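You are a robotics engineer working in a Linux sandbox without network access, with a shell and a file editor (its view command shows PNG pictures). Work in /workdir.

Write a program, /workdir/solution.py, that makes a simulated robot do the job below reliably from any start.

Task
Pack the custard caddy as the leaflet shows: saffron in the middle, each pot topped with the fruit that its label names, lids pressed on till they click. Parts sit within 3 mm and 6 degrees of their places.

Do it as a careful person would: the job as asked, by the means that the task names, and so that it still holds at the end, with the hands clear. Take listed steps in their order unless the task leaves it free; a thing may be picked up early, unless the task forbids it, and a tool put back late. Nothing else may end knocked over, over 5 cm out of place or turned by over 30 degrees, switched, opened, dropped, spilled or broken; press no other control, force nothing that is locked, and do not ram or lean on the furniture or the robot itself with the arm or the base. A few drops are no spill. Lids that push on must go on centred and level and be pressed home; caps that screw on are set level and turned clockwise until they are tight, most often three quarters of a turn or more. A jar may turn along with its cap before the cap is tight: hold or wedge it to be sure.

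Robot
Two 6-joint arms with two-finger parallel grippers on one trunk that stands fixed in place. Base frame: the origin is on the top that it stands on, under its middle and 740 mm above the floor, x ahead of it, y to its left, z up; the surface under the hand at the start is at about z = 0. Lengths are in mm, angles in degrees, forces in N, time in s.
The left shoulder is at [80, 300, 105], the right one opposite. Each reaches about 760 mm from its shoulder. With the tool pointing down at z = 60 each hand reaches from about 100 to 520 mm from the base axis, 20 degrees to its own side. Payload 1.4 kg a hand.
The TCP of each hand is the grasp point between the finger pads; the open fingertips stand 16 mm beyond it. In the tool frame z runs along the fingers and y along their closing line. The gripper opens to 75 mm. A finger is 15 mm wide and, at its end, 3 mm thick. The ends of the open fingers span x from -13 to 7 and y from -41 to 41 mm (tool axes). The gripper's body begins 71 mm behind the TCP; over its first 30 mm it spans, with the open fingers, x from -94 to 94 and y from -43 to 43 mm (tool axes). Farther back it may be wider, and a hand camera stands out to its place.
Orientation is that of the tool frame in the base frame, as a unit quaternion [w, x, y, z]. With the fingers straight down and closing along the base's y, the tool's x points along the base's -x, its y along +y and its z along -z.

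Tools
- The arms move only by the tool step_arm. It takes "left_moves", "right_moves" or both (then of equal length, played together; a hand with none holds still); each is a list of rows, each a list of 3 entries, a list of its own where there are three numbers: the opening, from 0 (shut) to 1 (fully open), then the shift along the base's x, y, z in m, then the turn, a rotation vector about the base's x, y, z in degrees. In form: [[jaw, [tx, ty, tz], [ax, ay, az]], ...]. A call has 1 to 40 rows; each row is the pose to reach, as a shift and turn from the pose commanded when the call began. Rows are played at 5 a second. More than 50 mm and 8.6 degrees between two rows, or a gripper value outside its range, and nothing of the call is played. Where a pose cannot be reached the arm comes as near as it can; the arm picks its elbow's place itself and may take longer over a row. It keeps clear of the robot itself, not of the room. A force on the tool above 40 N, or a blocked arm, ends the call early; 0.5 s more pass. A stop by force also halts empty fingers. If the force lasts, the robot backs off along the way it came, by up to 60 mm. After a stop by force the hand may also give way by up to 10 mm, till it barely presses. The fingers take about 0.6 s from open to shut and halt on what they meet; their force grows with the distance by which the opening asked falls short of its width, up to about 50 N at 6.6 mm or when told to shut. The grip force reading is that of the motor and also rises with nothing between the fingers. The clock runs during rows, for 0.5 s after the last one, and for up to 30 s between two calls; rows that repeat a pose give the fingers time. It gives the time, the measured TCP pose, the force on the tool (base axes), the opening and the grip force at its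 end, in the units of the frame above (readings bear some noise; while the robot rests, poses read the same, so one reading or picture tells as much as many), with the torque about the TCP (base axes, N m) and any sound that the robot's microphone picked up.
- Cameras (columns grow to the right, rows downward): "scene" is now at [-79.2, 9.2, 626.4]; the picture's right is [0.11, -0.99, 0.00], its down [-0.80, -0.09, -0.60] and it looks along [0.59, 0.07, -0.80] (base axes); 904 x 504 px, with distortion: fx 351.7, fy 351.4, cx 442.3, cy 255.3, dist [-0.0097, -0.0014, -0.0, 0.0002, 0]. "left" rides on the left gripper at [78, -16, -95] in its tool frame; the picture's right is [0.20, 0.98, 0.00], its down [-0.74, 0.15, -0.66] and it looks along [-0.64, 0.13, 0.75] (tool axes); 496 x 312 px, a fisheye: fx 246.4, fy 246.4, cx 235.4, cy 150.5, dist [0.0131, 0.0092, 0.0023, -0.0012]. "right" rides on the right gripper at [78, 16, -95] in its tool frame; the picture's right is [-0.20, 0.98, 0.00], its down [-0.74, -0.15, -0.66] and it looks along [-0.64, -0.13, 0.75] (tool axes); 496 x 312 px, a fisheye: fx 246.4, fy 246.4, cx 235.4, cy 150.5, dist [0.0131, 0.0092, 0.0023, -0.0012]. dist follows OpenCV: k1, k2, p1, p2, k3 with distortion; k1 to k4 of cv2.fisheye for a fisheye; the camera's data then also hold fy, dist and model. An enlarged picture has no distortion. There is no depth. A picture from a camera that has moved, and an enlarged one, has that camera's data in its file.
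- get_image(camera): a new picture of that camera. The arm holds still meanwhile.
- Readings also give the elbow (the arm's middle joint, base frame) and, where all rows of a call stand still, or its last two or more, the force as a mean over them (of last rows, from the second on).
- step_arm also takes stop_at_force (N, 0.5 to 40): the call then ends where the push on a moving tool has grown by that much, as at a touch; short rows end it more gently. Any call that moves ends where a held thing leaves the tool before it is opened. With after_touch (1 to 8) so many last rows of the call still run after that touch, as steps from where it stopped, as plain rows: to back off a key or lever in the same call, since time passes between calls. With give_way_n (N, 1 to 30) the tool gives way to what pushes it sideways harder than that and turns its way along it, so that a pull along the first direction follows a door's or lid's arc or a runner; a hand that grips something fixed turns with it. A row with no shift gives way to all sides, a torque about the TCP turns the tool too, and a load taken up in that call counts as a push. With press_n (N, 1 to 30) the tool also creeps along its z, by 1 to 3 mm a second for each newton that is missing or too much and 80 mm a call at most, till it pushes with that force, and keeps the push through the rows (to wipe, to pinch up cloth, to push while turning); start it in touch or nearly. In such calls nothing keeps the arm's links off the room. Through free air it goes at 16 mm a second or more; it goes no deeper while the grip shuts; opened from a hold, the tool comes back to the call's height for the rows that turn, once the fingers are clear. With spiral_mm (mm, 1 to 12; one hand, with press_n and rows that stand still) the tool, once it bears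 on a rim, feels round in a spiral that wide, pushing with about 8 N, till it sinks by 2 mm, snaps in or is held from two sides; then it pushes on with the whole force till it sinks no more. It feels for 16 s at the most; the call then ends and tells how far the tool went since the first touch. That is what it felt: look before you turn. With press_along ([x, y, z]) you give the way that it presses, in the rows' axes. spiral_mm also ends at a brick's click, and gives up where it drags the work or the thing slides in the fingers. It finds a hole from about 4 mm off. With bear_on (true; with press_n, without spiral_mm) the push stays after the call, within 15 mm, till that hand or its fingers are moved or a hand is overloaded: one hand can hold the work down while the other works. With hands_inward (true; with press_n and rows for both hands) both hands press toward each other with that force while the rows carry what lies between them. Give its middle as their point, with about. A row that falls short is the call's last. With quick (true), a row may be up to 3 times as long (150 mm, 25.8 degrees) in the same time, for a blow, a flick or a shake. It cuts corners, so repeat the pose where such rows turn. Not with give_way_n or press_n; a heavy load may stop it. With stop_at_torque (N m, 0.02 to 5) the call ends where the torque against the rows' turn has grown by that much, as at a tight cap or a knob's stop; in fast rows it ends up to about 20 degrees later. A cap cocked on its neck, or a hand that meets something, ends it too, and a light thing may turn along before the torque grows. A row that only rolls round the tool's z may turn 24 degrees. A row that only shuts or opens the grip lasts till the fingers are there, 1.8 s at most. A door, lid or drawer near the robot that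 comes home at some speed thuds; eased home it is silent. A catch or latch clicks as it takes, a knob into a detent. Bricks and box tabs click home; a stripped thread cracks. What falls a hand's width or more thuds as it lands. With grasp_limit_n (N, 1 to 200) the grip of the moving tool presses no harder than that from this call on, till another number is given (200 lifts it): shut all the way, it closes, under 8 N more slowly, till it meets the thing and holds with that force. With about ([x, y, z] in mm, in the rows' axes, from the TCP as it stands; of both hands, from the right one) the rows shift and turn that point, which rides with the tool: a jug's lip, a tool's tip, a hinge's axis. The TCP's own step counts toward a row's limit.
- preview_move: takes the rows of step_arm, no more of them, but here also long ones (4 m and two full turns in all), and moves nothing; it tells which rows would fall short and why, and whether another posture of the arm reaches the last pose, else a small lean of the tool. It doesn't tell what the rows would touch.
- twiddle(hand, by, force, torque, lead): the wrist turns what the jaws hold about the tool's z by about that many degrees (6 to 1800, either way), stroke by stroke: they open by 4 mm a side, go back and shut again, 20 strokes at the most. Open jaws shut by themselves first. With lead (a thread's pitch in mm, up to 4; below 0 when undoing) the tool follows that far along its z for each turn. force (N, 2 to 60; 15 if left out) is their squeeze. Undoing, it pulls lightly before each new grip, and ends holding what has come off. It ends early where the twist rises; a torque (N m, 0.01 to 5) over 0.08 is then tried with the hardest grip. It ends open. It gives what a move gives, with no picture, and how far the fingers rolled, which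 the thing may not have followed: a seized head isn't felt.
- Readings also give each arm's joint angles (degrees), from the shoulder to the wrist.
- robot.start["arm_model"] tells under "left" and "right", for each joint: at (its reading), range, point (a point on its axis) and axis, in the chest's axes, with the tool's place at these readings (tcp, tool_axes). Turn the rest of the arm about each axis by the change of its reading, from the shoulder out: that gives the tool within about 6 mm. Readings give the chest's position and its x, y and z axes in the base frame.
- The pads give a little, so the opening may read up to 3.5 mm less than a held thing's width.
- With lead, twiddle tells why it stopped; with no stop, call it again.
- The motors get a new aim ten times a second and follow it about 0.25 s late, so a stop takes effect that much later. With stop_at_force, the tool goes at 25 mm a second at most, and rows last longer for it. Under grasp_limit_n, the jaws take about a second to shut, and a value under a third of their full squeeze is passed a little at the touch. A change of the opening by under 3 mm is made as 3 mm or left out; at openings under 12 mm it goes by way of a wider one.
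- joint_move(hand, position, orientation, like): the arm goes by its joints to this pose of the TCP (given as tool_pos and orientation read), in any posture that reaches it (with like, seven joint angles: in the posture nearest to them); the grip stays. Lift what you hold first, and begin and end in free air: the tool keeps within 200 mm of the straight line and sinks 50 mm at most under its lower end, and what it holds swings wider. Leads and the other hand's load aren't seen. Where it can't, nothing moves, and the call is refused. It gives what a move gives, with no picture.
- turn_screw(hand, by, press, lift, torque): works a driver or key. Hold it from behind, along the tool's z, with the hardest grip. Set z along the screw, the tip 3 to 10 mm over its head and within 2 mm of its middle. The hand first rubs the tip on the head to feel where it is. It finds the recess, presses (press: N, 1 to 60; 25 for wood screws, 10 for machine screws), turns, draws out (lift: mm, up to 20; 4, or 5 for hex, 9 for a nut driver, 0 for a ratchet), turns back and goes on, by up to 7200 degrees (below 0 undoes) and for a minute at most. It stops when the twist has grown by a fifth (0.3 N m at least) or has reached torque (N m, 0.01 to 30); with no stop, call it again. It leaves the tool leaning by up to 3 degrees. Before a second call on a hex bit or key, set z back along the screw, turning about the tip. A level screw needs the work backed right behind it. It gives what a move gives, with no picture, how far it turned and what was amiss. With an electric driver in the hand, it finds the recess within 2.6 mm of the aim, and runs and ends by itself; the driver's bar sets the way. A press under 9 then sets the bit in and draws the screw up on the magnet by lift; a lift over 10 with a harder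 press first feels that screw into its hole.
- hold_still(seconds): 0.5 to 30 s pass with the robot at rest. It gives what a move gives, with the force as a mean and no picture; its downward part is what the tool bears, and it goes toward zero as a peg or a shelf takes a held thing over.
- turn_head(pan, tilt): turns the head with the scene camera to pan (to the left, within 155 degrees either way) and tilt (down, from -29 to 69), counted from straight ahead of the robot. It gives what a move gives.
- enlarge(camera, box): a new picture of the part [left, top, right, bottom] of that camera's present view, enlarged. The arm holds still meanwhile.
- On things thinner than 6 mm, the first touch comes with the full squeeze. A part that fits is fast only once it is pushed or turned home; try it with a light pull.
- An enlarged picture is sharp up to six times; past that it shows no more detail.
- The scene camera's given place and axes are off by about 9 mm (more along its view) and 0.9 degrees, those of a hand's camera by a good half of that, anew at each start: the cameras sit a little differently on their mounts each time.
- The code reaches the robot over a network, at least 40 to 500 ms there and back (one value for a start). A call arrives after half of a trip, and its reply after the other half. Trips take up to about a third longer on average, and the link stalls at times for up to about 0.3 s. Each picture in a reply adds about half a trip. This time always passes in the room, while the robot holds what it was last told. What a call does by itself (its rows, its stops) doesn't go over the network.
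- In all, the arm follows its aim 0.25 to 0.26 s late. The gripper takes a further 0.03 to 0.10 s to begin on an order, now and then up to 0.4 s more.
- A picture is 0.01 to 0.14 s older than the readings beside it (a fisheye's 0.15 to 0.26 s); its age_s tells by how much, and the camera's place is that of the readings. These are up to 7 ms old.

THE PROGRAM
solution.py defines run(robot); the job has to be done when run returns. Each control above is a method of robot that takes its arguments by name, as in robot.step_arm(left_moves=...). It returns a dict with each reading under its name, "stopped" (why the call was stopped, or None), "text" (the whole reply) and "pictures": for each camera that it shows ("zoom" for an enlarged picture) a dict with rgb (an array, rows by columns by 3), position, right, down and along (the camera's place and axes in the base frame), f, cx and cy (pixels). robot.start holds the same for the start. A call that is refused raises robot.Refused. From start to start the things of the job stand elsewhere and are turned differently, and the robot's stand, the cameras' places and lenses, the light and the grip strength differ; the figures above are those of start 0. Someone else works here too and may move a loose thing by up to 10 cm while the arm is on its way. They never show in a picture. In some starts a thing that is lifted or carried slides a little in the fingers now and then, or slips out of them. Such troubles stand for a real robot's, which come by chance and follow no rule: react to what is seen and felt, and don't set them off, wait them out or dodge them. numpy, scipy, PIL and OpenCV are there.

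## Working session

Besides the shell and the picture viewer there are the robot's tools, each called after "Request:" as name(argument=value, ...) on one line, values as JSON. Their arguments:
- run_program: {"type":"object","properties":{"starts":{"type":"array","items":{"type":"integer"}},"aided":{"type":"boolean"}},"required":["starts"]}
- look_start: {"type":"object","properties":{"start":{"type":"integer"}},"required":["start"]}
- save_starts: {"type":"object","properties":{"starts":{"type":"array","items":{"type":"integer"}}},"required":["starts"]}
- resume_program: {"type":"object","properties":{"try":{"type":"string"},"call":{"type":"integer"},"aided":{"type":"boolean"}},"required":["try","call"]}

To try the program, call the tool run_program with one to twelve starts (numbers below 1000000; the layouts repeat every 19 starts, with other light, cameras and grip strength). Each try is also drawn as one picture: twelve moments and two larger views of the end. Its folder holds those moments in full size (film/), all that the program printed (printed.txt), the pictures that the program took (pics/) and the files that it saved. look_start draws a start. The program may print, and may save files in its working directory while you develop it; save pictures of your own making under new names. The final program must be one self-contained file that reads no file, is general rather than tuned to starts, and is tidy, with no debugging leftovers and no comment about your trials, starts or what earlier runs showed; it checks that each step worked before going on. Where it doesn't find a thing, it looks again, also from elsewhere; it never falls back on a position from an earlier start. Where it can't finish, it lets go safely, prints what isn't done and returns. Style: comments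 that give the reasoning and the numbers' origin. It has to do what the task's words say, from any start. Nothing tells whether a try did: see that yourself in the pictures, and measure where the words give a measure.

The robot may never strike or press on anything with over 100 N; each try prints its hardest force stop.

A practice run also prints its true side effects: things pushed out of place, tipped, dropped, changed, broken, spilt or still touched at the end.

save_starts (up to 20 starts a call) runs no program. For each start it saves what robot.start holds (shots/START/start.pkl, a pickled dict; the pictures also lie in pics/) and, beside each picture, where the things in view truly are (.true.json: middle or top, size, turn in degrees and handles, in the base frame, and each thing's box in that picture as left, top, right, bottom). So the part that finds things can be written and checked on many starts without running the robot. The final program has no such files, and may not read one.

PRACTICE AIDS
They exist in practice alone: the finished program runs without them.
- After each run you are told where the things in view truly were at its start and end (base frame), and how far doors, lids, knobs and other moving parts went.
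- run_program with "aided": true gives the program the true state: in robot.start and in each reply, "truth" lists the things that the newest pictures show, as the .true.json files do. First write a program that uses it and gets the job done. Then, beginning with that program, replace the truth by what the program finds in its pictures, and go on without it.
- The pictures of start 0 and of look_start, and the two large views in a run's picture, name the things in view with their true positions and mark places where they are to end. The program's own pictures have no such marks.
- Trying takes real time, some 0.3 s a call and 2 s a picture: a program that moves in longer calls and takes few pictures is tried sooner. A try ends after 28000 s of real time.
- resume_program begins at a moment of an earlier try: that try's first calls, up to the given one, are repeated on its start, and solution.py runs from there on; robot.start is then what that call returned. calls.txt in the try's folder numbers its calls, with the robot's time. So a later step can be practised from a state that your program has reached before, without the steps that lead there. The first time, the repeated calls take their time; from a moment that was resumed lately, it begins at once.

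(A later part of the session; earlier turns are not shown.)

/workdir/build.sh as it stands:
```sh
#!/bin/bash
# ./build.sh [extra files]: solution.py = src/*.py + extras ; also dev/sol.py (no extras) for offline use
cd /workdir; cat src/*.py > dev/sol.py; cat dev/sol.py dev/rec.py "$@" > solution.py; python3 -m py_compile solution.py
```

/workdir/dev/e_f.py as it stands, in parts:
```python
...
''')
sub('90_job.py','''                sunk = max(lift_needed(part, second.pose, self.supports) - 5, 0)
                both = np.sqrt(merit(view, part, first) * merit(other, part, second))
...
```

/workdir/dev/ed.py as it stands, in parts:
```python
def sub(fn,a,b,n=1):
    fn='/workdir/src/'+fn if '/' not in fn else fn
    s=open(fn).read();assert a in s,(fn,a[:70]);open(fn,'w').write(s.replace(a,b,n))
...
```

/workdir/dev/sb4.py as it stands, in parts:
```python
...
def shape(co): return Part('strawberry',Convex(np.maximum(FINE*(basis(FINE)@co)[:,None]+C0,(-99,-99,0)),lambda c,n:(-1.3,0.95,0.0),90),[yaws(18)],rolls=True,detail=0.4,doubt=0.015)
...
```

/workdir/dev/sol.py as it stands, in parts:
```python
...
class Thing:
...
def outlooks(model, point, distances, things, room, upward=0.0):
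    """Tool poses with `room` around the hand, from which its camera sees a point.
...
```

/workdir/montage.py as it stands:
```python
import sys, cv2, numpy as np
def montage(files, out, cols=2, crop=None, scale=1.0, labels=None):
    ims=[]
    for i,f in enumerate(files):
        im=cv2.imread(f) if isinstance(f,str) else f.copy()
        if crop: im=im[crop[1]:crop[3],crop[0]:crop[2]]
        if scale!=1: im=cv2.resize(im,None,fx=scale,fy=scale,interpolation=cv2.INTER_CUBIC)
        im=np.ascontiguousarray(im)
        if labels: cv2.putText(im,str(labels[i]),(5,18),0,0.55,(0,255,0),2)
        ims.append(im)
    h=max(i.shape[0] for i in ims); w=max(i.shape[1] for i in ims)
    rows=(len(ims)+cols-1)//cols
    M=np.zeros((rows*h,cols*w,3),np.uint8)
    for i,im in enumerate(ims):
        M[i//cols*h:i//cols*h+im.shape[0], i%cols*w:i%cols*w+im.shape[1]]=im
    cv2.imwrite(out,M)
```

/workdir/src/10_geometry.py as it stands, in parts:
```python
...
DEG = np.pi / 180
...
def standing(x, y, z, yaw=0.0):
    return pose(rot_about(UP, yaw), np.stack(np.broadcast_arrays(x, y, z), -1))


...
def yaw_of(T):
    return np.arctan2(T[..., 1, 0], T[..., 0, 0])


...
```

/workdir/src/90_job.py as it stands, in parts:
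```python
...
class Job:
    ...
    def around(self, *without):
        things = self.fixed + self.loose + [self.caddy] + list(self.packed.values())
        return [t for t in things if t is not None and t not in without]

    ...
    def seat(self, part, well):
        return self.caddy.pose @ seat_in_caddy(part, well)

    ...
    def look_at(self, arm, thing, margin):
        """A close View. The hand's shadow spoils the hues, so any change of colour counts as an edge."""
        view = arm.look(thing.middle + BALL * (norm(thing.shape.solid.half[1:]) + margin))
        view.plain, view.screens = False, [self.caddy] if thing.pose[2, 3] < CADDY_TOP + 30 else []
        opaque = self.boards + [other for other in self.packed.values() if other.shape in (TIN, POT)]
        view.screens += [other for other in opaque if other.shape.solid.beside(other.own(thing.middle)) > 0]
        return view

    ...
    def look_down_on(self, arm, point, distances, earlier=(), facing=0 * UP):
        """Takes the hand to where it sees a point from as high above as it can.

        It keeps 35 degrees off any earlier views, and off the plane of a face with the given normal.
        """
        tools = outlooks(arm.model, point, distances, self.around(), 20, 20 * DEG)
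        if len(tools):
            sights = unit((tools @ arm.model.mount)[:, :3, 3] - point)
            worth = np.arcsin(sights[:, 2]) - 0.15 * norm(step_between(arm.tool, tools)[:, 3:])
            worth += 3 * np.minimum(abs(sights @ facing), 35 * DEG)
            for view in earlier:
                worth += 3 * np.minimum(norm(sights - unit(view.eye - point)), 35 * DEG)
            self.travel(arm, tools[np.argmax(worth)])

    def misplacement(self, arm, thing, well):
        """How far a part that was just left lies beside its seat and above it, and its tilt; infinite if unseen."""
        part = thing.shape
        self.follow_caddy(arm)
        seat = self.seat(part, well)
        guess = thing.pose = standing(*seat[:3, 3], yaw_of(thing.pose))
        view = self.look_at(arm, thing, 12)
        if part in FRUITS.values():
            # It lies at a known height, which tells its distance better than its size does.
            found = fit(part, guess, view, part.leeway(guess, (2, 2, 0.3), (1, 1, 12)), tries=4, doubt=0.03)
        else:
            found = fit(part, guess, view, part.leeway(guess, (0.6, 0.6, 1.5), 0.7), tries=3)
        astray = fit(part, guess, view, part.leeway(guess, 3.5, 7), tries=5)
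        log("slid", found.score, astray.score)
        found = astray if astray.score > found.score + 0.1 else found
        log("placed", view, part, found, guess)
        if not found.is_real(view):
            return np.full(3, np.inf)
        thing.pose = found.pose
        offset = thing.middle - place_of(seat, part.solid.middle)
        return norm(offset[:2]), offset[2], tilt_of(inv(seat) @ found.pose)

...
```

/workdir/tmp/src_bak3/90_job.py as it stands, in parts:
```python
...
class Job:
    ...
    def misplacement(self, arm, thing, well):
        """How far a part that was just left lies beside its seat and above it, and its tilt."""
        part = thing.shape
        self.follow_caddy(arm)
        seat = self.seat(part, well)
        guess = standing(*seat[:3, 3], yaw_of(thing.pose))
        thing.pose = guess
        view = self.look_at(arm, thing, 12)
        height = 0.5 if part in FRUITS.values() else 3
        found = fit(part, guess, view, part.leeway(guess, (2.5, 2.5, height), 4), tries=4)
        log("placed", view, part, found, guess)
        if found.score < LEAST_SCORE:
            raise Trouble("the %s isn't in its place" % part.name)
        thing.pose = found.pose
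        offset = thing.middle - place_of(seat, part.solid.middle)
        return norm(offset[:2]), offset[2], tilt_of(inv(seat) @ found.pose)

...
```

```bash
cd /workdir; cat dev/ed.py; cat dev/rp.py; cat dev/d.py; cat dev/trace.py; ls dev | tr '\n' ' '
```

```text
def sub(fn,a,b,n=1):
    fn='/workdir/src/'+fn if '/' not in fn else fn
    s=open(fn).read();assert a in s,(fn,a[:70]);open(fn,'w').write(s.replace(a,b,n))
def between(fn,a,b,new):
    """replace from the start of a up to (not including) b"""
    fn='/workdir/src/'+fn if '/' not in fn else fn
    s=open(fn).read();i=s.index(a);j=s.index(b,i+1) if b else len(s);open(fn,'w').write(s[:i]+new+s[j:])
from d import *
import sol
PARTS={p.name:p for p in (POT,LID,TIN,BANANA,GRAPE,STRAWBERRY,APPLE,LEMON)}
def entries(n,s,tag=None,name=None):
    d=rundir(n,s);r=pickle.load(open(d+'/rec.pkl','rb'));out=[];off=next(p['n']-i-1 for i,l in enumerate(r['log']) for p in l[2]['pictures'].values())
    for t,k,nm,e in r['L']:
        if (tag is None or t in tag) and (name is None or nm==name):
            v=mkview(d,k,e['camera'],e['f'],e['centre']);v.hidden=np.unpackbits(e['hidden'])[:v.hidden.size].reshape(v.hidden.shape).copy()
            out.append(dict(e,tag=t,n=k,name=nm,view=v,reply=r['log'][k-1-off][2]))
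    return out,r
def st(A,B):
    s=step_between(A,B);return '%s %s'%(s[:3].round(1),(s[3:]/DEG).round(1))
SH={x.name:x for x in (POT,LID,TIN,BANANA,GRAPE,STRAWBERRY,APPLE,LEMON,Board,Leaflet,Post,Plate,Caddy)}
class FakeRobot:
    Refused=KeyError
    def __init__(s,start): s.start=start
def job_at(n,s,k):
    d=pickle.load(open(rundir(n,s)+'/state_%04d.pkl'%k,'rb'));j=Job(FakeRobot(d['start']));f=lambda L:[Thing(SH[n],T) for n,T in L]
    j.caddy=Thing(Caddy,d['caddy']);j.fixed=f(d['fixed']);j.loose=f(d['loose']);j.packed={(SH[p],w):Thing(SH[p],T) for p,w,T in d['packed']}
    for a,(e,lead,jaw,c) in zip(j.arms,d['arms']): a.model=ArmModel(a.side,a.model.given_mount,e);a.lead,a.jaw,a.calibrated=lead,jaw,c
    return j
import os;os.environ['OMP_NUM_THREADS']=os.environ['OPENBLAS_NUM_THREADS']='1'
import sys,pickle,glob,time,json
sys.path[:0]=['/workdir/dev','/workdir']
from sol import *
from montage import montage
np.set_printoptions(suppress=True,linewidth=170,precision=3)
def rundir(n,s=None): return sorted(glob.glob(f'/workdir/runs/{n:03d}_start{"*" if s is None else s}'))[0]
def rec(n,s=None): return pickle.load(open(rundir(n,s)+'/rec.pkl','rb'))
import functools
@functools.lru_cache(None)
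def picmap(d):
    log=pickle.load(open(d+'/rec.pkl','rb'))['log'];ns=[p['n'] for l in log for p in l[2]['pictures'].values()]
    fs=[f for f in sorted(glob.glob(d+'/pics/*.png'),key=lambda f:int(f.split('/')[-1].split('_')[0])) if '/000_' not in f]
    if len(fs)!=len(ns): print('picmap',len(fs),len(ns));fs=fs[-len(ns):]
    return dict(zip(ns,fs))
def rgb(d,n): return cv2.imread(picmap(d)[n])[...,::-1].copy()
def mkview(d,n,camera,f,centre,hidden=None):
    v=View({'rgb':rgb(d,n),'f':f,'cx':centre[0],'cy':centre[1]},camera)
    if hidden is not None: v.hidden=hidden.copy()
    return v
def draw(v,shape=None,T=None,scale=1,col=(0,255,0),im=None,gain=1):
    if im is None:
        im=cv2.resize(np.clip(v.rgb[...,::-1]*float(gain),0,255).astype(np.uint8),None,fx=scale,fy=scale,interpolation=cv2.INTER_AREA if scale<1 else cv2.INTER_CUBIC)
    if shape is not None:
        rows=shape.edges(place_of(inv(T),v.eye));W=place_of(T,rows[:,:3]);P=v.project(W);ok=v.shows(W)
        for p,o in zip((P+.5)*scale-.5,ok):
            if abs(p).max()<5000: cv2.circle(im,(int(p[0]*8),int(p[1]*8)),8,col if o else (255,0,0),-1,cv2.LINE_AA,3)
    return im

import traceback as _tb
np.set_printoptions(suppress=True,linewidth=200,precision=1)
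_L=[];_F=open('trace.txt','w');_S={}
_NM={'pot':'custard pot','lid':'dome lid','tin':'saffron tin','banana':'banana slice','grape':'seedless grape','strawberry':'ripe strawberry','apple':'apple piece','lemon':'lemon wedge'}
def _st(A,B):
    s=step_between(A,B);return '%s %s'%(s[:3].round(1),(s[3:]/DEG).round(1))
def _snap(tag,v,shape,T):
    im=np.clip(v.rgb[...,::-1]*min(2.5,130/max(v.rgb.mean(),1)),0,255).astype(np.uint8).copy()
    rows=shape.edges(place_of(inv(T),v.eye));W=place_of(T,rows[:,:3]);P=v.project(W)
    for p,o in zip(P,v.shows(W)):
        if abs(p).max()<5000: cv2.circle(im,(int(p[0]*8),int(p[1]*8)),10,(0,255,0) if o else (255,0,0),-1,cv2.LINE_AA,3)
    cv2.imwrite('dbg_%04d_%s.jpg'%(_S['R'].n,tag),im)
def _pack(v): return dict(n=v.n,camera=v.camera,f=v.f,centre=v.centre,hidden=np.packbits(v.hidden),white=v.white,screens=[(x.shape.name,x.pose) for x in v.screens])
def _truths(shape):
    R=_S['R'];j=_S['job'];tr=R.truth or [];c=[x for x in tr if x['name']=='custard caddy'] or _S.get('c');_S['c']=c
    if not c: return []
    M=j.caddy.pose@inv(standing(*c[0]['centre'][:2],0,c[0]['yaw']*DEG)@pose(p=(0,2.5,0)))
    L=[(place_of(M,x['centre']),x['tilt']) for x in tr if x['name']==_NM[shape.name]]
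    return [(p,t) for p,t in L if min([norm(y.middle-p) for y in j.packed.values() if y.shape is shape]+[99])>9]
def _true(shape,T):
    m=place_of(T,shape.solid.middle);L=_truths(shape)
    if not L: return ' TRUE none'
    p,t=min(L,key=lambda x:norm(x[0]-m));return ' TRUE off %s t%d'%((m-p).round(),t)
def _scene(th):
    j=_S['job'];return dict(supports=[(x.shape.name,x.pose) for x in j.boards+[j.caddy]+list(j.packed.values())],truths=_truths(th.shape))
_vi=View.__init__
def _vi2(self,picture,camera): _vi(self,picture,camera);self.n=picture.get('n')
View.__init__=_vi2
_wb=way_between
def way_between(*a):
    _S['way']=None;p=_wb(*a);m,q0,q1,pts,things=a
    if p is not None:
        tl=m.tool_at(p);mg=np.vstack([clearances(tl,pts,things),own_room(m,tl,pts)+12]);nm=['table']+[t.shape.name for t in things]+['own']
        bad=['%s %.1f (ends %.1f %.1f)'%(n,x.min(),x[0],x[-1]) for n,x in zip(nm,mg) if x.min()<5]
        if bad: print(_S['R'].n,'way',*bad,file=_F,flush=True)
    return p
def log(tag,*a):
    R=_S['R'];t=''
    if tag=='plan' or tag=='TROUBLE': _save()
    if tag in('caddy','inspect','in hand','placed'):
        v,shape,f,T=a[:4];m=pose(p=shape.solid.middle)
        t='%s sc %.2f sh %.2f d %s tilt %.0f'%(shape.name,f.score,f.shown,_st(T@m,f.pose@m),tilt_of(f.pose)/DEG);_snap(tag.replace(' ','')+'_'+shape.name,v,a[4] if len(a)>4 else shape,f.pose)
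        if tag in('in hand','placed'): t+=' '+_S['slid']
        _L.append((tag,R.n,shape.name,dict(camera=v.camera,f=v.f,centre=v.centre,hidden=np.packbits(v.hidden),guess=T,pose=f.pose,score=f.score)))
        if tag=='placed' and R.truth:
            c=[x for x in R.truth if x['name']=='custard caddy'];k=[x for x in R.truth if x['name']==_NM[shape.name]]
            if k:
                x=min(k,key=lambda x:norm(np.array(x['centre'])-(f.pose@m)[:3,3]));t+=' TRUE tilt %s z %s'%(x['tilt'],x['foot_top_z'])
                if c: t+=' local %s'%place_of(inv(standing(*c[0]['centre'][:2],0,c[0]['yaw']*DEG)@pose(p=(0,2.5,0))),x['centre'])+' yaw %.0f'%((x['yaw']-c[0]['yaw']+180)%360-180)+' seen %s yaw %.0f'%(place_of(inv(_S['job'].caddy.pose),(f.pose@m)[:3,3]),yaw_of(inv(_S['job'].caddy.pose)@f.pose)/DEG)
    elif tag=='survey': _S['known']=list(a[0].loose);t=' '.join('%s%s'%(x.shape.name[:3],x.middle.round().astype(int).tolist()) for x in [a[0].caddy]+a[0].loose).replace(', ',',')
    elif tag=='search':
        v=a[1];t=' '.join('%s%s'%(x.shape.name[:3],x.middle.round().astype(int).tolist()) for x in a[0].loose if x not in _S.get('known',[])).replace(', ',',')
    elif tag=='fallen':
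        v,th,f,place=a;t='%s %s t%.0f %.2f %.2f %.2f'%(th.shape.name,th.middle.round(),tilt_of(f.pose)/DEG,f.score,f.shown,likeness(v,th.shape,f.pose))+_true(th.shape,f.pose)
        _L.append((tag,R.n,th.shape.name,dict(views=[_pack(v)],pose=f.pose,place=place,**_scene(th))))
    elif tag=='pinpoint':
        vs,th,val,T=a;t='%s %s t%.0f -> t%.0f value %.2f'%(th.shape.name,th.middle.round(),tilt_of(th.pose)/DEG,tilt_of(T)/DEG,val)+_true(th.shape,T);_snap('pin_'+th.shape.name,vs[1],th.shape,T)
        _L.append((tag,R.n,th.shape.name,dict(views=[_pack(v) for v in vs],guess=th.pose,pose=T,value=val,**_scene(th))))
    elif tag=='calibrated': t='%s fingers %.2f resid %s'%(a[0].side,a[1].score,np.array([norm(step_between(c,a[0].model.tool_at(q)@a[0].model.mount)[:3]) for q,c in a[2]]).round(1))
    elif tag=='opened':
        if a[0]>-1.2: return
        t='%.1f'%a[0]
    elif tag=='slid':
        _S['slid']='(%.2f %.2f)'%a;return
    elif tag=='way':
        _S['way']=a;return
    elif tag=='plan': t='%s %s cost %.1f %s final %s lean %.0f at %s'%(a[0].name,a[1],a[2].cost,a[2].arm.side,(a[2].goal.final,a[2].goal.any_spin,HOLDS[a[0]].index(a[2].hold)),180-tilt_of(a[2].grip)/DEG,a[3].middle.round())
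    elif tag in('before grip','above','down'):
        r=a[0].reply;t='%s F %s w %.1f %s %s'%(_st(a[1],a[0].tool),r[a[0].side+'_force'],a[0].opening,a[2] if tag!='before grip' else '',r['stopped'] or '')
        t+=' '+' '.join(l for l in r['text'].splitlines() if 'sound' in l.lower() or 'click' in l.lower() or 'hear' in l.lower() or 'reach' in l.lower())
    elif tag=='slip': t='%s at %s: %s'%(a[1].thing.shape.name,a[1].thing.middle.round(),a[0].reply['stopped'])
    elif tag=='gripped': t='w %.1f f %.1f'%(a[0].opening,a[0].reply[a[0].side+'_finger_force'])
    else: t=' '.join(str(x) for x in a)
    print(R.n,tag,t,file=_F,flush=True)
_SH={x.name:x for x in (POT,LID,TIN,BANANA,GRAPE,STRAWBERRY,APPLE,LEMON,Board,Leaflet,Post,Plate,Caddy)}
def _save():
    j=_S['job'];f=lambda L:[(t.shape.name,t.pose) for t in L]
    if j.caddy is not None: _pk.dump(dict(start=_S['R'].start,caddy=j.caddy.pose,fixed=f(j.fixed),loose=f(j.loose),packed=[(p.name,w,t.pose) for (p,w),t in j.packed.items()],head=j.head.camera,arms=[(a.model.errors,a.lead,a.jaw,a.calibrated) for a in j.arms]),open('state_%04d.pkl'%_S['R'].n,'wb'))
def _load(R,fn,n):
    d=_pk.load(open(fn,'rb'));now=R.start;R.start=d['start'];j=Job(R);f=lambda L:[Thing(_SH[n],T) for n,T in L];R.n=n
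    j.caddy=Thing(Caddy,d['caddy']);j.fixed=f(d['fixed']);j.loose=f(d['loose']);j.packed={(_SH[p],w):Thing(_SH[p],T) for p,w,T in d['packed']}
    j.head=Head.__new__(Head);j.head.lens=Lens(R,'scene');j.head.camera=d['head'];j.head.calibrated=True
    r=R.hold_still(seconds=0.5)
    for a,(e,lead,jaw,c) in zip(j.arms,d['arms']):
        a.model=ArmModel(a.side,a.model.given_mount,e);a.lead,a.jaw,a.calibrated=lead,jaw,c;a.note(r)
    return j
_RESUME=None
def _experiment(job):
    try: job.pack_all();job.clear_hands()
    except Trouble as t: log('TROUBLE',t);job.work()
def run(robot):
    R=_S['R']=Rec(robot);t0=_tm.time();c0=_tm.process_time();job=_S['job']=_load(R,*_RESUME) if _RESUME else Job(R)
    try: _experiment(job) if _RESUME else (job.work(),job.report())
    except (Exception,KeyboardInterrupt): print(_tb.format_exc()[-300:]);print(_tb.format_exc(),file=_F)
    finally:
        R.dump(L=_L,models={a.side:(a.model.given_mount,a.model.errors) for a in job.arms});print('calls',R.n,'real %.0f cpu %.0f'%(_tm.time()-t0,_tm.process_time()-c0));_F.flush()
__pycache__ ap1.py ap2.py ap3.py ap9.py b1.py b2.py b248.py bg.py bl1.py bundle.py c1.py c2.py cad1.py cad2.py cad3.py cal0.py d.py drops.py e_f.py e_sb.py e_tidy.py ed.py eng0.py fing0.py fing1.py fing2.py flip.py fm1.py fm2.py fm3.py fm4.py fm5.py fm6.py fm7.py fr1.py fr2.py fr3.py gr1.py gripx.py gripy.py hough.py jl.py kin0.py kin1.py lib0.py mont.py mv1.py pl1.py pl9.py pp.py pp10.py pp2.py pp3.py pp4.py pp9.py pr1.py pr2.py pr3.py pr4.py raw.py rec.py rect.py rp.py sb1.py sb10.py sb11.py sb12.py sb2.py sb3.py sb4.py sb5.py sb9.py score.py seed1.py seed2.py seed3.py seed4.py seed5.py seed6.py seed7.py seed8.py seed9.py sh1.py sh2.py sh3.py sh4.py slips.py sol.py sol_old.py st1.py st2.py st3.py sv.py sv2.py sv3.py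 sv4.py sv5.py sv6.py t1.py tmpv.py tr.py tr2.py trace.py v1.py v2.py wb1.py x.py 
```

```bash
cd /workdir; sed -n 1,330p src/30_edges.py
```

```text
# ---------------------------------------------------------------------------
# Fitting shapes to pictures. A shape lists samples of the edges that it shows
# to an eye, one a row: the point, the direction along the edge, a direction
# across it, and the change of colour expected on crossing that way. A colour
# is three logarithms: of the brightness, of red over green and of green over
# blue. Differences of these don't depend on the light or the colour cast.
# ---------------------------------------------------------------------------

POINT, ALONG, ACROSS, CHANGE = slice(0, 3), slice(3, 6), slice(6, 9), slice(9, 12)


def brighter(size):
    return [size, 0, 0]


def any_change(size):
    """An edge of about this contrast, which may go either way."""
    return [size, np.nan, np.nan]


def edge_rows(points, along, across, change):
    return np.hstack([np.broadcast_to(np.asarray(a, float), points.shape)
                      for a in (points, along, across, change)])


def line(a, b, across, count, change):
    a, b = np.asarray(a, float), np.asarray(b, float)
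    share = (np.arange(count)[:, None] + 1) / (count + 1)
    return edge_rows(a + share * (b - a), unit(b - a), across, change)


def rectangle(x0, x1, y0, y1, z, spacing, change):
    nx, ny = max(2, round((x1 - x0) / spacing)), max(2, round((y1 - y0) / spacing))
    return np.vstack([line((x0, y0, z), (x1, y0, z), -Y, nx, change),
                      line((x0, y1, z), (x1, y1, z), Y, nx, change),
                      line((x0, y0, z), (x0, y1, z), -X, ny, change),
                      line((x1, y0, z), (x1, y1, z), X, ny, change)])


def arc(radius, z, change, eye=X, span=(0, 180), count=48, centre=(0, 0)):
    """The part of a level circle that lies `span` degrees either way from the eye's side."""
    angle = (np.arange(count) + 0.5) * 360 / count - 180
    angle = angle[(abs(angle) >= span[0]) & (abs(angle) <= span[1])] * DEG
    angle = angle + np.arctan2(eye[1], eye[0])
    out = np.stack([np.cos(angle), np.sin(angle), 0 * angle], 1)
    return edge_rows(radius * out + [centre[0], centre[1], z], np.cross(UP, out), out, change)


class Convex:
    """The hull of some points, its faces coloured by `paint(centres, normals)`.

    Colours count against the white of the table and the boards. The edges that show
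    are the outline, and the creases between faces of unlike colour.
    """

    def __init__(self, cloud, paint, count):
        hull = ConvexHull(cloud)
        self.cloud, self.count, self.planes = cloud[hull.vertices], count, hull.equations
        a, b, c = cloud[hull.simplices.T]
        self.centres, areas = (a + b + c) / 3, np.cumsum(norm(np.cross(b - a, c - a)))
        self.fair_sample = np.searchsorted(areas, (np.arange(100) + 0.5) * areas[-1] / 100)
        self.colours = np.broadcast_to(paint(self.centres, self.planes[:, :3]), self.centres.shape)
        face, corner = np.nonzero(hull.neighbors > np.arange(len(self.planes))[:, None])
        self.faces = np.stack([face, hull.neighbors[face, corner]], 1)
        self.starts = cloud[hull.simplices[face, (corner + 1) % 3]]
        self.spans = cloud[hull.simplices[face, (corner + 2) % 3]] - self.starts
        self.crease = norm(np.diff(self.colours[self.faces], axis=1)[:, 0]) > 0.15

    def edges(self, eye):
        facing = (self.planes @ np.r_[eye, 1] > 0)[self.faces]
        shown = np.flatnonzero((facing[:, 0] != facing[:, 1]) | (facing[:, 0] & self.crease))
        ends = np.cumsum(norm(np.cross(self.spans[shown], unit(self.starts[shown] - eye))))
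        at = (np.arange(self.count) + 0.5) * ends[-1] / self.count
        pick = np.searchsorted(ends, at)
        k = shown[pick]
        share = (ends[pick] - at) / np.diff(ends, prepend=0)[pick]
        points = self.starts[k] + share[:, None] * self.spans[k]
        near, far = np.where(facing[k, :1], self.faces[k], self.faces[k, ::-1]).T
        across = unit(np.cross(self.spans[k], points - eye))
        across *= np.sign(np.sum(across * (points - self.centres[near]), 1))[:, None]
        change = facing[k].all(1)[:, None] * self.colours[far] - self.colours[near]
        return edge_rows(points, unit(np.cross(across, points - eye)), across, change)


class View:
    """An enlarged picture (these have no distortion) and the pose of its camera.

    It is `plain` while the things of interest are seen against the white table. Pixels marked
    in `hidden` show nothing of interest, and the things listed in `screens` hide what is behind them.
    """

    def __init__(self, picture, camera):
        self.rgb = np.asarray(picture["rgb"])
        self.f, self.centre = picture["f"], np.array([picture["cx"], picture["cy"]])
        self.size = np.array(self.rgb.shape[1::-1])
        self.camera, self.plain, self.screens = camera, True, []
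        self.hidden = np.zeros(self.rgb.shape[:2], np.uint8)
        self._colours = {}

    @property
    def eye(self):
        return self.camera[:3, 3]

    @property
    def projection(self):
        """The matrix that takes a direction from the eye to its pixel."""
        return np.array([[self.f, 0, self.centre[0]], [0, self.f, self.centre[1]], [0, 0, 1]]) @ self.camera[:3, :3].T

    def colours(self, blur):
        """The smoothed picture's colours; 8 is added to quieten the grain in the dark."""
        if blur not in self._colours:
            rgb = cv2.GaussianBlur(self.rgb.astype(np.float32), (0, 0), blur) + 8
            light, logs = np.log(cv2.cvtColor(rgb, cv2.COLOR_RGB2GRAY)), np.log(rgb)
            self._colours[blur] = np.dstack([light, logs[..., :2] - logs[..., 1:]])
        return self._colours[blur]

    @cached_property
    def white(self):
        """The table's colour, for the table fills most of a wide picture."""
        return np.median(self.colours(1.5)[::5, ::5][self.hidden[::5, ::5] == 0], 0)

    @cached_property
    def against_table(self):
        return self.colours(1.5) - self.white

    @cached_property
    def screened(self):
        """The silhouettes of the screens."""
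        mask = 0 * self.hidden
        for thing in self.screens:
            self.paint(mask, thing.outline)
        return mask

    def sample(self, image, points):
        """The values of an image the size of this view where it shows the points."""
        x, y = np.moveaxis(np.clip(np.rint(self.project(points)), 0, self.size - 1).astype(int), -1, 0)
        return image[y, x]

    def depth(self, points):
        return (points - self.eye) @ self.camera[:3, 2]

    def project(self, points):
        local = (points - self.eye) @ self.camera[:3, :3]
        return self.centre + self.f * local[..., :2] / np.maximum(local[..., 2:], 1.0)

    def ray(self, pixel):
        flat = (np.asarray(pixel, float) - self.centre) / self.f
        return unit(flat @ self.camera[:3, :2].T + self.camera[:3, 2])

    def point_at_height(self, pixel, z):
        ray = self.ray(pixel)
        return self.eye + ray * (z - self.eye[2]) / np.minimum(ray[..., 2:], -1e-3)

    def shows(self, points):
        pixels = self.project(points)
        shown = np.all((pixels > 2) & (pixels < self.size - 3), -1) & (self.sample(self.hidden, points) == 0)
        steps = np.array([2, 7, 15, 27, 44, 66])[:, None, None]
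        for thing in self.screens:
            near = shown & (norm(points - thing.middle) < norm(thing.shape.solid.half) + steps.max())
            if near.any():
                shown[near] = thing.distance(points[near] + steps * unit(self.eye - points[near])).min(0) > 0
        return shown

    def paint(self, mask, points, margin=0.0):
        """Fills the silhouette of convex points, widened by `margin` mm, in a mask."""
        points = points[self.depth(points) > 15]
        if len(points) >= 3:
            hull = cv2.convexHull(np.clip(self.project(points), -9000, 9000).astype(np.int32))
            cv2.fillConvexPoly(mask, hull, 1)
            width = round(2 * margin * self.f / self.depth(points).mean())
            if width > 1:
                cv2.polylines(mask, [hull], True, 1, min(width, 200))
        return mask

    def hide(self, points, margin=0.0):
        self.paint(self.hidden, points, margin)


class Crossings:
    """For one shape in one view: how much of an edge there is along each sample's normal."""

    def __init__(self, shape, T, view, basis, reach):
        rows = shape.edges(place_of(inv(T), view.eye))
        self.expected = len(rows)
        rows = rows[view.shows(place_of(T, rows[:, POINT]))]
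        self.view, self.points = view, rows[:, POINT]
        points = place_of(T, self.points)
        self.pixels = view.project(points)
        along = unit(view.project(points + 0.05 * rows[:, ALONG] @ T[:3, :3].T) - self.pixels)
        across = view.project(points + 0.05 * rows[:, ACROSS] @ T[:3, :3].T) - self.pixels
        self.normal = along @ np.array([[0.0, 1], [-1, 0]])
        self.normal *= np.sign(np.sum(self.normal * across, 1))[:, None]
        self.slopes = self.slopes_at(T, basis)
        # Sample no finer than the shape's own detail, so that big soft edges look sharp.
        self.pixels_per_mm = view.f / max(view.depth(T[:3, 3]), 40.0)
        self.pitch = float(np.clip(np.round(2 * shape.detail * self.pixels_per_mm) / 2, 1, 4))
        wanted = reach * self.pixels_per_mm if reach else 2.5 * norm(self.slopes).max(initial=0)
        self.half = int(np.clip(wanted / self.pitch, 3, 90))
        self.strength = self.measure(along, rows[:, CHANGE]) if len(rows) else np.zeros((0, 2 * self.half + 1))

    def offsets_at(self, T):
        moved_to = self.view.project(place_of(T, self.points))
        return np.sum((moved_to - self.pixels) * self.normal, -1)

    def slopes_at(self, T, basis):
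        return ((self.offsets_at(moved(T, 1e-3 * basis.T)) - self.offsets_at(T)) / 1e-3).T

    def measure(self, along, change):
        steps = np.arange(-self.half - 3, self.half + 4)[:, None] * self.pitch
        colours = 0.0
        for side in (-1.5, 0.0, 1.5):
            at = self.pixels[:, None] + steps * self.normal[:, None] + side * self.pitch * along[:, None]
            colours = colours + cv2.remap(self.view.colours(0.7 * self.pitch), at.astype(np.float32), None,
                                          cv2.INTER_LINEAR, borderMode=cv2.BORDER_REPLICATE) / 3
        # Brightness is sharp: half of a change falls within one sample either side. The cameras
        # smear hue, so that is compared three samples either side.
        light, hue = colours[:, 4:-2, 0] - colours[:, 2:-4, 0], colours[:, 6:, 1:] - colours[:, :-6, 1:]
        wanted_light, wanted_hue = change[:, :1], np.nan_to_num(change[:, 1:])
        by_light = light / (0.5 * wanted_light + 1e-6)
        by_light = np.where(np.isnan(change[:, 1:2]), abs(by_light), np.maximum(by_light, 0))
        # Where the hue changes it decides, for a shadow can reverse the brightness; that only sharpens.
        like = np.einsum("nsc,nc->ns", hue, unit(wanted_hue))
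        unlike = np.sqrt(np.maximum(norm(hue) ** 2 - like ** 2, 0))
        by_hue = np.clip((like - 0.5 * unlike) / (0.6 * norm(wanted_hue)[:, None] + 1e-6), 0, 1.5)
        if not self.view.plain:
            by_hue = np.minimum(norm(hue) / 0.25 + abs(light) / 0.15, 1.5)
        by_hue *= 0.8 + 0.5 * np.sqrt(abs(light) / (0.5 * abs(wanted_light) + 0.1))
        return np.where(norm(wanted_hue)[:, None] > 0.2, by_hue, by_light)

    def nearest(self, width):
        """The best edge within about `width` samples of each sample: its offset and strength."""
        s, k = self.strength, np.arange(len(self.strength))
        peak = (s[:, 1:-1] >= s[:, :-2]) & (s[:, 1:-1] > s[:, 2:])
        near = np.exp(-0.5 * (np.arange(1 - self.half, self.half) / width) ** 2)
        j = np.argmax(np.tanh(s[:, 1:-1]) * peak * near, 1) + 1
        left, top, right = s[k, j - 1], s[k, j], s[k, j + 1]
        fine = np.clip(0.5 * (left - right) / np.minimum(left - 2 * top + right, -1e-9), -0.5, 0.5)
        return j - self.half + fine, top * peak[k, j - 1]


class Fit:
    """A fitted pose, the share of the edges in view that were found, and the share in view.

    `weight` times a step from the pose gives that step in standard deviations.
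    """

    def __init__(self, T, score=0.0, shown=0.0, weight=np.zeros((6, 6))):
        self.pose, self.score, self.shown, self.weight = T, score, shown, weight

    def is_real(self, view):
        """A true fit finds a third of a part's edges by their hues, or half by any change; a false one far fewer."""
        return self.score > (0.25 if view.plain else 0.38)


def freedom(shift, turn=0.0, axes=np.eye(3), lever=(0, 0, 0)):
    """Columns: the steps of one standard deviation that a fit may make.

    Shifts (mm) and turns (degrees) count along `axes`; the turns are about the point that
    lies at `lever` from the shape's origin.
    """
    shifts = (axes * np.broadcast_to(shift, 3)).T
    turns = (axes * np.broadcast_to(turn, 3) * DEG).T
    steps = np.vstack([np.hstack([shifts, 0 * shifts]),
                       np.hstack([np.cross(lever, turns), turns])])
    return steps[norm(steps) > 0].T


def search(shape, T, view, basis, rng):
    """Random search, coarse to fine, for the step that lays most samples on edges."""
    c = Crossings(shape, T, view, basis, None)
    count, samples = basis.shape[1], np.arange(len(c.strength))
    mean, spread = np.zeros(count), np.eye(count)
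    for share in (0.12, 0.08, 0.05, 0.03, 0.02):
        trials = mean + rng.standard_normal((700, count)) @ spread.T
        trials[0] = mean
        blur = max(0.8, share * c.half / 2.5)
        strength = gaussian_filter1d(np.tanh(c.strength ** 2), blur, axis=1) * max(1.0, blur)
        strength[:, [0, -1]] = 0
        at = np.clip(np.rint(trials @ c.slopes.T / c.pitch).astype(int) + c.half, 0, 2 * c.half)
        found = strength[samples, at].sum(1) / (len(samples) + 1)
        best = trials[np.argsort(0.004 * np.sum(trials ** 2, 1) - found)[:24]]
        mean = best[:5].mean(0)
        spread = np.linalg.cholesky((best - mean).T @ (best - mean) / 20 + 1e-4 * np.eye(count))
    return moved(T, basis @ mean)


def refine(shape, T, view, basis, prior):
    """Gauss-Newton on the nearest edges, in ever narrower windows, held gently to `prior`."""
    unbasis = np.linalg.pinv(basis)
    for width in (4.0, 2.5, 1.5, 1.0, 1.0):
        c = Crossings(shape, T, view, basis, 3 * width * shape.detail)
        offset, strength = c.nearest(width)
        slopes, trust = c.slopes / c.pitch, np.tanh(strength ** 2)
        drift, z = unbasis @ step_between(prior, T), np.zeros(basis.shape[1])
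        for _ in range(4):
            # Neighbouring samples err alike, so each is given an error of a whole sample.
            weights = trust / (1 + ((offset - slopes @ z) / (0.5 * width)) ** 2)
            z = np.linalg.solve(slopes.T @ (weights[:, None] * slopes) + np.eye(len(z)),
                                slopes.T @ (weights * offset) - drift)
        T = moved(T, basis @ z)
    hits = trust * np.exp(-0.5 * (offset - slopes @ z) ** 2)
    values, vectors = np.linalg.eigh(slopes.T @ (weights[:, None] * slopes))
    return Fit(T, hits.sum() / max(len(hits), 12), len(hits) / c.expected,
               (vectors * np.sqrt(np.maximum(values, 0))).T @ unbasis)


def fit(shape, guesses, view, leeway, tries=1, doubt=None):
    """The best Fit of a shape in a view, from one or more guesses at its pose.

    `leeway` is a freedom, or a function that gives the freedom for a guess. A shape that is
    larger than its model looks nearer; `doubt` is that share, which is taken out again.
    """
    rng, best = np.random.default_rng(0), None
    for guess in np.reshape(guesses, (-1, 4, 4)):
        nearer = np.r_[(doubt or shape.doubt) * (view.eye - guess[:3, 3]), 0, 0, 0]
        basis = np.column_stack([leeway(guess) if callable(leeway) else leeway, nearer])
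        for _ in range(tries):
            T = guess
            for share in (1.0, 0.4):
                T = search(shape, T, view, share * basis, rng)
            result = refine(shape, T, view, basis, guess)
            result.pose = moved(result.pose, -nearer * (np.linalg.pinv(basis)[-1] @ step_between(guess, result.pose)))
            if best is None or result.score * result.shown > best.score * best.shown:
                best = result
    return best
```

```bash
cd /workdir; cat dev/pl9.py; echo ------; grep -n "placed\|TROUBLE" runs/068_start320/trace.txt | tail -30 | cut -c1-220
```

```text
from rp import *
import glob,time,sol
old=sol.finger_points
F2=np.array([[16.5,-7,6,3],[3,-18,6.5,5],[-12,-31,7,7.5],[-35,-52,8,17],[-52,-66,10,23],[-53,-96,11,23],[-68,-96,11,28]])
def new(opening):
    points=[]
    for z in (16.5,13,9.5,6,1,-5,-12,-23,-35,-45,-53,-68):
        back,front,thickness=(np.interp(-z,-F2[:,0],c) for c in F2[:,1:].T)
        x,y,side=grid(np.linspace(back,front,2+int((front-back)/12)),[0,thickness],[-1,1])
        points.append(np.stack([x,side*(opening/2+y),z+0*x],1))
    return np.vstack(points)
print(len(old(3)),len(new(3)),len(BODY))
runs=[(61,s) for s in range(249,261)]+[(62,s) for s in (280,262,263,264,265)]+[(39,s) for s in (241,247)]
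for n,s in runs[int(sys.argv[1])::2]:
    d=rundir(n,s)
    for l in open(d+'/trace.txt'):
        w=l.split()
        if len(w)>3 and w[1]=='plan' and w[3]!='aside':
            k=int(w[0]);j=job_at(n,s,k);p=np.array([float(x) for x in l.split('at [')[1].strip(' ]\n').split()])
            th=min([t for t in j.loose if t.shape.name==w[2]],key=lambda t:norm(t.middle-p));c0=float(w[5])
            sol.finger_points=new;m=j.plan(th,w[3])
            if m.cost>c0+2: print(s,k,w[2],w[3],'%.1f -> %.1f'%(c0,m.cost),w[8:11],m.goal and m.goal.final,m.hold and HOLDS[th.shape].index(m.hold),flush=True)
------
219:446 placed apple sc 0.93 sh 1.00 d [ 0.3  1.4 -0. ] [0.5 0.3 0.3] tilt 1 (0.93 0.93) TRUE tilt 0 z [55.0, 77.0] local [-49.8  49.   66. ] yaw 0 seen [-50.2  48.6  65.9] yaw 0
221:449 placed strawberry sc 0.78 sh 1.00 d [0.9 0.5 0. ] [0.  0.  6.3] tilt 0 (0.78 0.77) TRUE tilt 0 z [55.0, 84.0] local [-51.6 -50.3  69. ] yaw 8 seen [-50.8 -50.7  69.7] yaw 6
223:452 placed pot sc 0.77 sh 0.88 d [0.3 0.7 0.1] [ 0.8 -0.3  0. ] tilt 1 (0.77 0.75) TRUE tilt 0 z [11.0, 64.0] local [50.4 49.2 38. ] yaw -90 seen [49.8 49.4 37.8] yaw 0
225:455 placed pot sc 0.73 sh 1.00 d [ 0.7 -0.5  0.5] [ 1.2  0.8 -0. ] tilt 1 (0.73 0.74) TRUE tilt 0 z [11.0, 64.0] local [ 48.5 -49.   38. ] yaw 45 seen [ 49.5 -49.5  38.2] yaw -0
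227:458 placed tin sc 0.82 sh 1.00 d [ 0.4 -0.5  2. ] [0.  0.1 0. ] tilt 0 (0.82 0.81) TRUE tilt 0 z [11.0, 50.0] local [-0.2  1.5 31. ] yaw 46 seen [-0.4  0.5 32.4] yaw 0
243:485 placed grape sc 0.85 sh 1.00 d [ 1.2  0.1 -0. ] [0.  0.  6.3] tilt 0 (0.85 0.88) TRUE tilt 0 z [55.0, 77.0] local [ 47.6 -50.1  66. ] yaw -6 seen [ 48.8 -50.2  65.9] yaw 6
245:489 placed grape sc 0.96 sh 1.00 d [ 1.1 -0.1  0. ] [ 0.   0.  -9.6] tilt 0 (0.96 0.96) TRUE tilt 0 z [55.0, 77.0] local [ 47.6 -50.1  66. ] yaw -6 seen [ 49.  -50.   65.9] yaw -4
269:535 placed banana sc 0.84 sh 0.96 d [0.6 1.1 0. ] [-0.4 -0.1 -0. ] tilt 0 (0.84 0.81) TRUE tilt 0 z [55.0, 71.0] local [49.4 49.2 63. ] yaw -49 seen [49.4 48.8 63.2] yaw -145
271:539 placed banana sc 0.88 sh 1.00 d [1. 0. 0.] [ 0.   0.5 -0. ] tilt 1 (0.88 0.87) TRUE tilt 0 z [55.0, 71.0] local [49.4 49.2 63. ] yaw -49 seen [49.1 49.9 63.2] yaw -145
281:555 TROUBLE the lid slipped in the fingers
285:575 placed apple sc 0.93 sh 1.00 d [ 0.2  1.4 -0. ] [0.5 0.2 0.2] tilt 1 (0.93 0.93) TRUE tilt 0 z [55.0, 77.0] local [-49.8  49.   66. ] yaw 0 seen [-50.1  48.6  65.9] yaw 0
287:578 placed banana sc 0.87 sh 1.00 d [ 0.9  1.1 -0. ] [ 0.4 -0.  -0. ] tilt 0 (0.87 0.86) TRUE tilt 0 z [55.0, 71.0] local [49.4 49.2 63. ] yaw -49 seen [49.2 48.8 63.2] yaw -0
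289:581 placed strawberry sc 0.75 sh 1.00 d [0.1 0.9 0. ] [0.  0.  7.3] tilt 0 (0.75 0.78) TRUE tilt 0 z [55.0, 84.0] local [-51.5 -51.3  69. ] yaw 8 seen [-49.9 -51.1  69.6] yaw 7
291:584 placed grape sc 0.89 sh 1.00 d [ 1.5 -0.2  0. ] [ 0.   0.  -2.2] tilt 0 (0.89 0.89) TRUE tilt 0 z [55.0, 77.0] local [ 47.6 -50.1  66. ] yaw -6 seen [ 48.5 -49.9  65.9] yaw -2
293:587 placed tin sc 0.75 sh 1.00 d [0.8 0.1 0.5] [ 0.1 -0.1  0. ] tilt 0 (0.75 0.68) TRUE tilt 0 z [11.0, 50.0] local [-1.2  0.4 31. ] yaw 47 seen [-0.8 -0.1 30.9] yaw 0
304:604 TROUBLE the lid doesn't sit in the fingers as it should
310:634 placed apple sc 0.93 sh 1.00 d [ 0.3  1.4 -0. ] [0.5 0.3 0.2] tilt 1 (0.93 0.93) TRUE tilt 0 z [55.0, 77.0] local [-49.8  49.   66. ] yaw 0 seen [-50.1  48.6  65.9] yaw 0
312:637 placed banana sc 0.85 sh 1.00 d [0.9 1.1 0. ] [ 0.1 -0.2  0. ] tilt 0 (0.85 0.88) TRUE tilt 0 z [55.0, 71.0] local [49.4 49.2 63. ] yaw -49 seen [49.2 48.8 63.2] yaw 0
314:640 placed strawberry sc 0.50 sh 1.00 d [ 2.2 -0.1  0. ] [ 0.   0.  31.8] tilt 0 (0.50 0.50) TRUE tilt 53 z [47.0, 95.0] local [-38.6 -48.6  71. ] yaw 52 seen [-52.2 -50.1  69.7] yaw 32
316:643 placed grape sc 0.90 sh 1.00 d [ 1.4 -0.1  0. ] [ 0.   0.  -1.7] tilt 0 (0.90 0.90) TRUE tilt 0 z [55.0, 77.0] local [ 47.6 -50.1  66. ] yaw -6 seen [ 48.6 -50.   65.9] yaw -2
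318:646 placed tin sc 0.76 sh 1.00 d [0.9 0.1 0.6] [0.2 0.  0. ] tilt 0 (0.76 0.77) TRUE tilt 0 z [11.0, 50.0] local [-1.2  0.4 31. ] yaw 47 seen [-0.8 -0.2 31. ] yaw 0
333:678 placed lid sc 0.75 sh 1.00 d [-0.3  0.2  1.2] [ 0.1  0.  -0. ] tilt 0 (0.75 0.75) TRUE tilt 0 z [58.0, 101.0] local [-50.6 -49.2  80. ] yaw 88 seen [-49.6 -50.2  78.8] yaw -95
345:700 TROUBLE the lid slipped in the fingers
365:762 placed apple sc 0.94 sh 1.00 d [ 0.2  1.3 -0. ] [0.5 0.2 0.2] tilt 1 (0.94 0.94) TRUE tilt 0 z [55.0, 77.0] local [-49.8  49.   66. ] yaw 0 seen [-50.1  48.7  65.9] yaw 0
367:765 placed banana sc 0.85 sh 1.00 d [0.8 1.1 0. ] [-0.1 -0.3  0. ] tilt 0 (0.85 0.87) TRUE tilt 0 z [55.0, 71.0] local [49.4 49.2 63. ] yaw -49 seen [49.3 48.9 63.2] yaw 0
369:768 placed grape sc 0.87 sh 1.00 d [ 1.4 -0.   0. ] [ 0.   0.  -2.2] tilt 0 (0.87 0.87) TRUE tilt 0 z [55.0, 77.0] local [ 47.6 -50.1  66. ] yaw -6 seen [ 48.7 -50.1  65.9] yaw -2
371:771 placed tin sc 0.78 sh 0.85 d [ 1.3 -0.5  0.8] [ 0.   0.2 -0. ] tilt 0 (0.78 0.73) TRUE tilt 0 z [11.0, 50.0] local [-1.2  0.4 31. ] yaw 47 seen [-1.3  0.5 31.2] yaw -0
386:796 placed lid sc 0.81 sh 1.00 d [ 0.1 -0.1  1.8] [-0.1 -0.1  0. ] tilt 0 (0.81 0.81) TRUE tilt 0 z [58.0, 101.0] local [-49.9  51.   80. ] yaw 169 seen [-50.1  50.1  79.4] yaw -90
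417:865 placed lid sc 0.75 sh 1.00 d [ 0.1 -0.3  1.6] [0.1 0.1 0. ] tilt 0 (0.75 0.75) TRUE tilt 0 z [58.0, 101.0] local [ 49.6 -50.   80. ] yaw -33 seen [ 49.8 -49.8  79.2] yaw -160
450:941 placed lid sc 0.77 sh 1.00 d [ 0.2 -0.1  1.6] [-0.  -0.2  0. ] tilt 0 (0.77 0.77) TRUE tilt 0 z [58.0, 101.0] local [50.3 50.2 80. ] yaw -59 seen [49.8 50.2 79.2] yaw 20
```

```bash
cd /workdir; cp -r src tmp/src_bak14; cat > dev/e_g.py <<'E'
from ed import *
sub('90_job.py','''        tools = outlooks(arm.model, point, distances, self.around(), 20, 20 * DEG)
        if len(tools):
''','''        for farther in (0, 60, 120):
            tools = outlooks(arm.model, point, np.add(distances, farther), self.around(), 20, 20 * DEG)
            if len(tools):
                break
        if len(tools):
''')
sub('90_job.py','''        guess = thing.pose = standing(*seat[:3, 3], yaw_of(thing.pose))
        view = self.look_at(arm, thing, 12)
''','''        guess = standing(*seat[:3, 3], yaw_of(thing.pose))
        view = self.look_at(arm, Thing(part, guess), 12)
''')
E
cd dev; python3 e_g.py; cd ..; ./build.sh dev/trace.py; grep -n "def outlooks" -A22 src/80_plan.py; grep -n "def leeway" -A22 src/*.py; grep -n "def ring" -A6 src/10_geometry.py; ls runs/068_start320/dbg_0640* runs/068_start320/dbg_0581*
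```

```text
src/40_shapes.py:115:    def leeway(self, T, shift, turn, axes=np.eye(3)):
src/40_shapes.py-116-        """The freedom for fitting it near this pose, less the turns that don't show.
src/40_shapes.py-117-
src/40_shapes.py-118-        A round part's heading shows only faintly, so it is never known as well as another's.
src/40_shapes.py-119-        """
src/40_shapes.py-120-        own = np.diag([0, 0, 2] if self.rolls else [1, 1, not self.spins])
src/40_shapes.py-121-        turns = T[:3, :3] @ own @ T[:3, :3].T @ (axes * turn) * DEG
src/40_shapes.py-122-        directions, sizes, _ = np.linalg.svd(turns)
src/40_shapes.py-123-        return np.hstack([freedom(shift, 0, axes),
src/40_shapes.py-124-                          freedom(0, np.round(sizes / DEG, 3), directions, T[:3, :3] @ self.solid.middle)])
src/40_shapes.py-125-
src/40_shapes.py-126-    def lying_leeway(self, T, shift, turn, height=2.0):
src/40_shapes.py-127-        """The same for a part at rest, which is level unless it is taken to lean on something."""
src/40_shapes.py-128-        slant = np.arccos(np.clip(self.rests[:, 2] @ T[2, :3], -1, 1)).min()
src/40_shapes.py-129-        tilt = turn if slant > 5 * DEG else 1.0
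src/40_shapes.py-130-        return self.leeway(T, (shift, shift, height), (tilt, tilt, turn))
src/40_shapes.py-131-
src/40_shapes.py-132-
src/40_shapes.py-133-class Tin(Part):
src/40_shapes.py-134-    """A gold ring shines on the near side of its cap."""
src/40_shapes.py-135-
src/40_shapes.py-136-    def edges(self, eye):
src/40_shapes.py-137-        return np.vstack([self.hull.edges(eye)]
runs/068_start320/dbg_0581_placed_strawberry.jpg
runs/068_start320/dbg_0640_placed_strawberry.jpg
```

```bash
cd /workdir; python3 - <<'E'
import cv2,numpy as np
a=cv2.imread('runs/068_start320/dbg_0640_placed_strawberry.jpg');b=cv2.imread('runs/068_start320/dbg_0581_placed_strawberry.jpg')
h=400
f=lambda im:cv2.resize(im,(int(im.shape[1]*h/im.shape[0]),h))
cv2.imwrite('tmp/m0.png',np.hstack([f(a),f(b)]))
E
```

```text
(no output)
```

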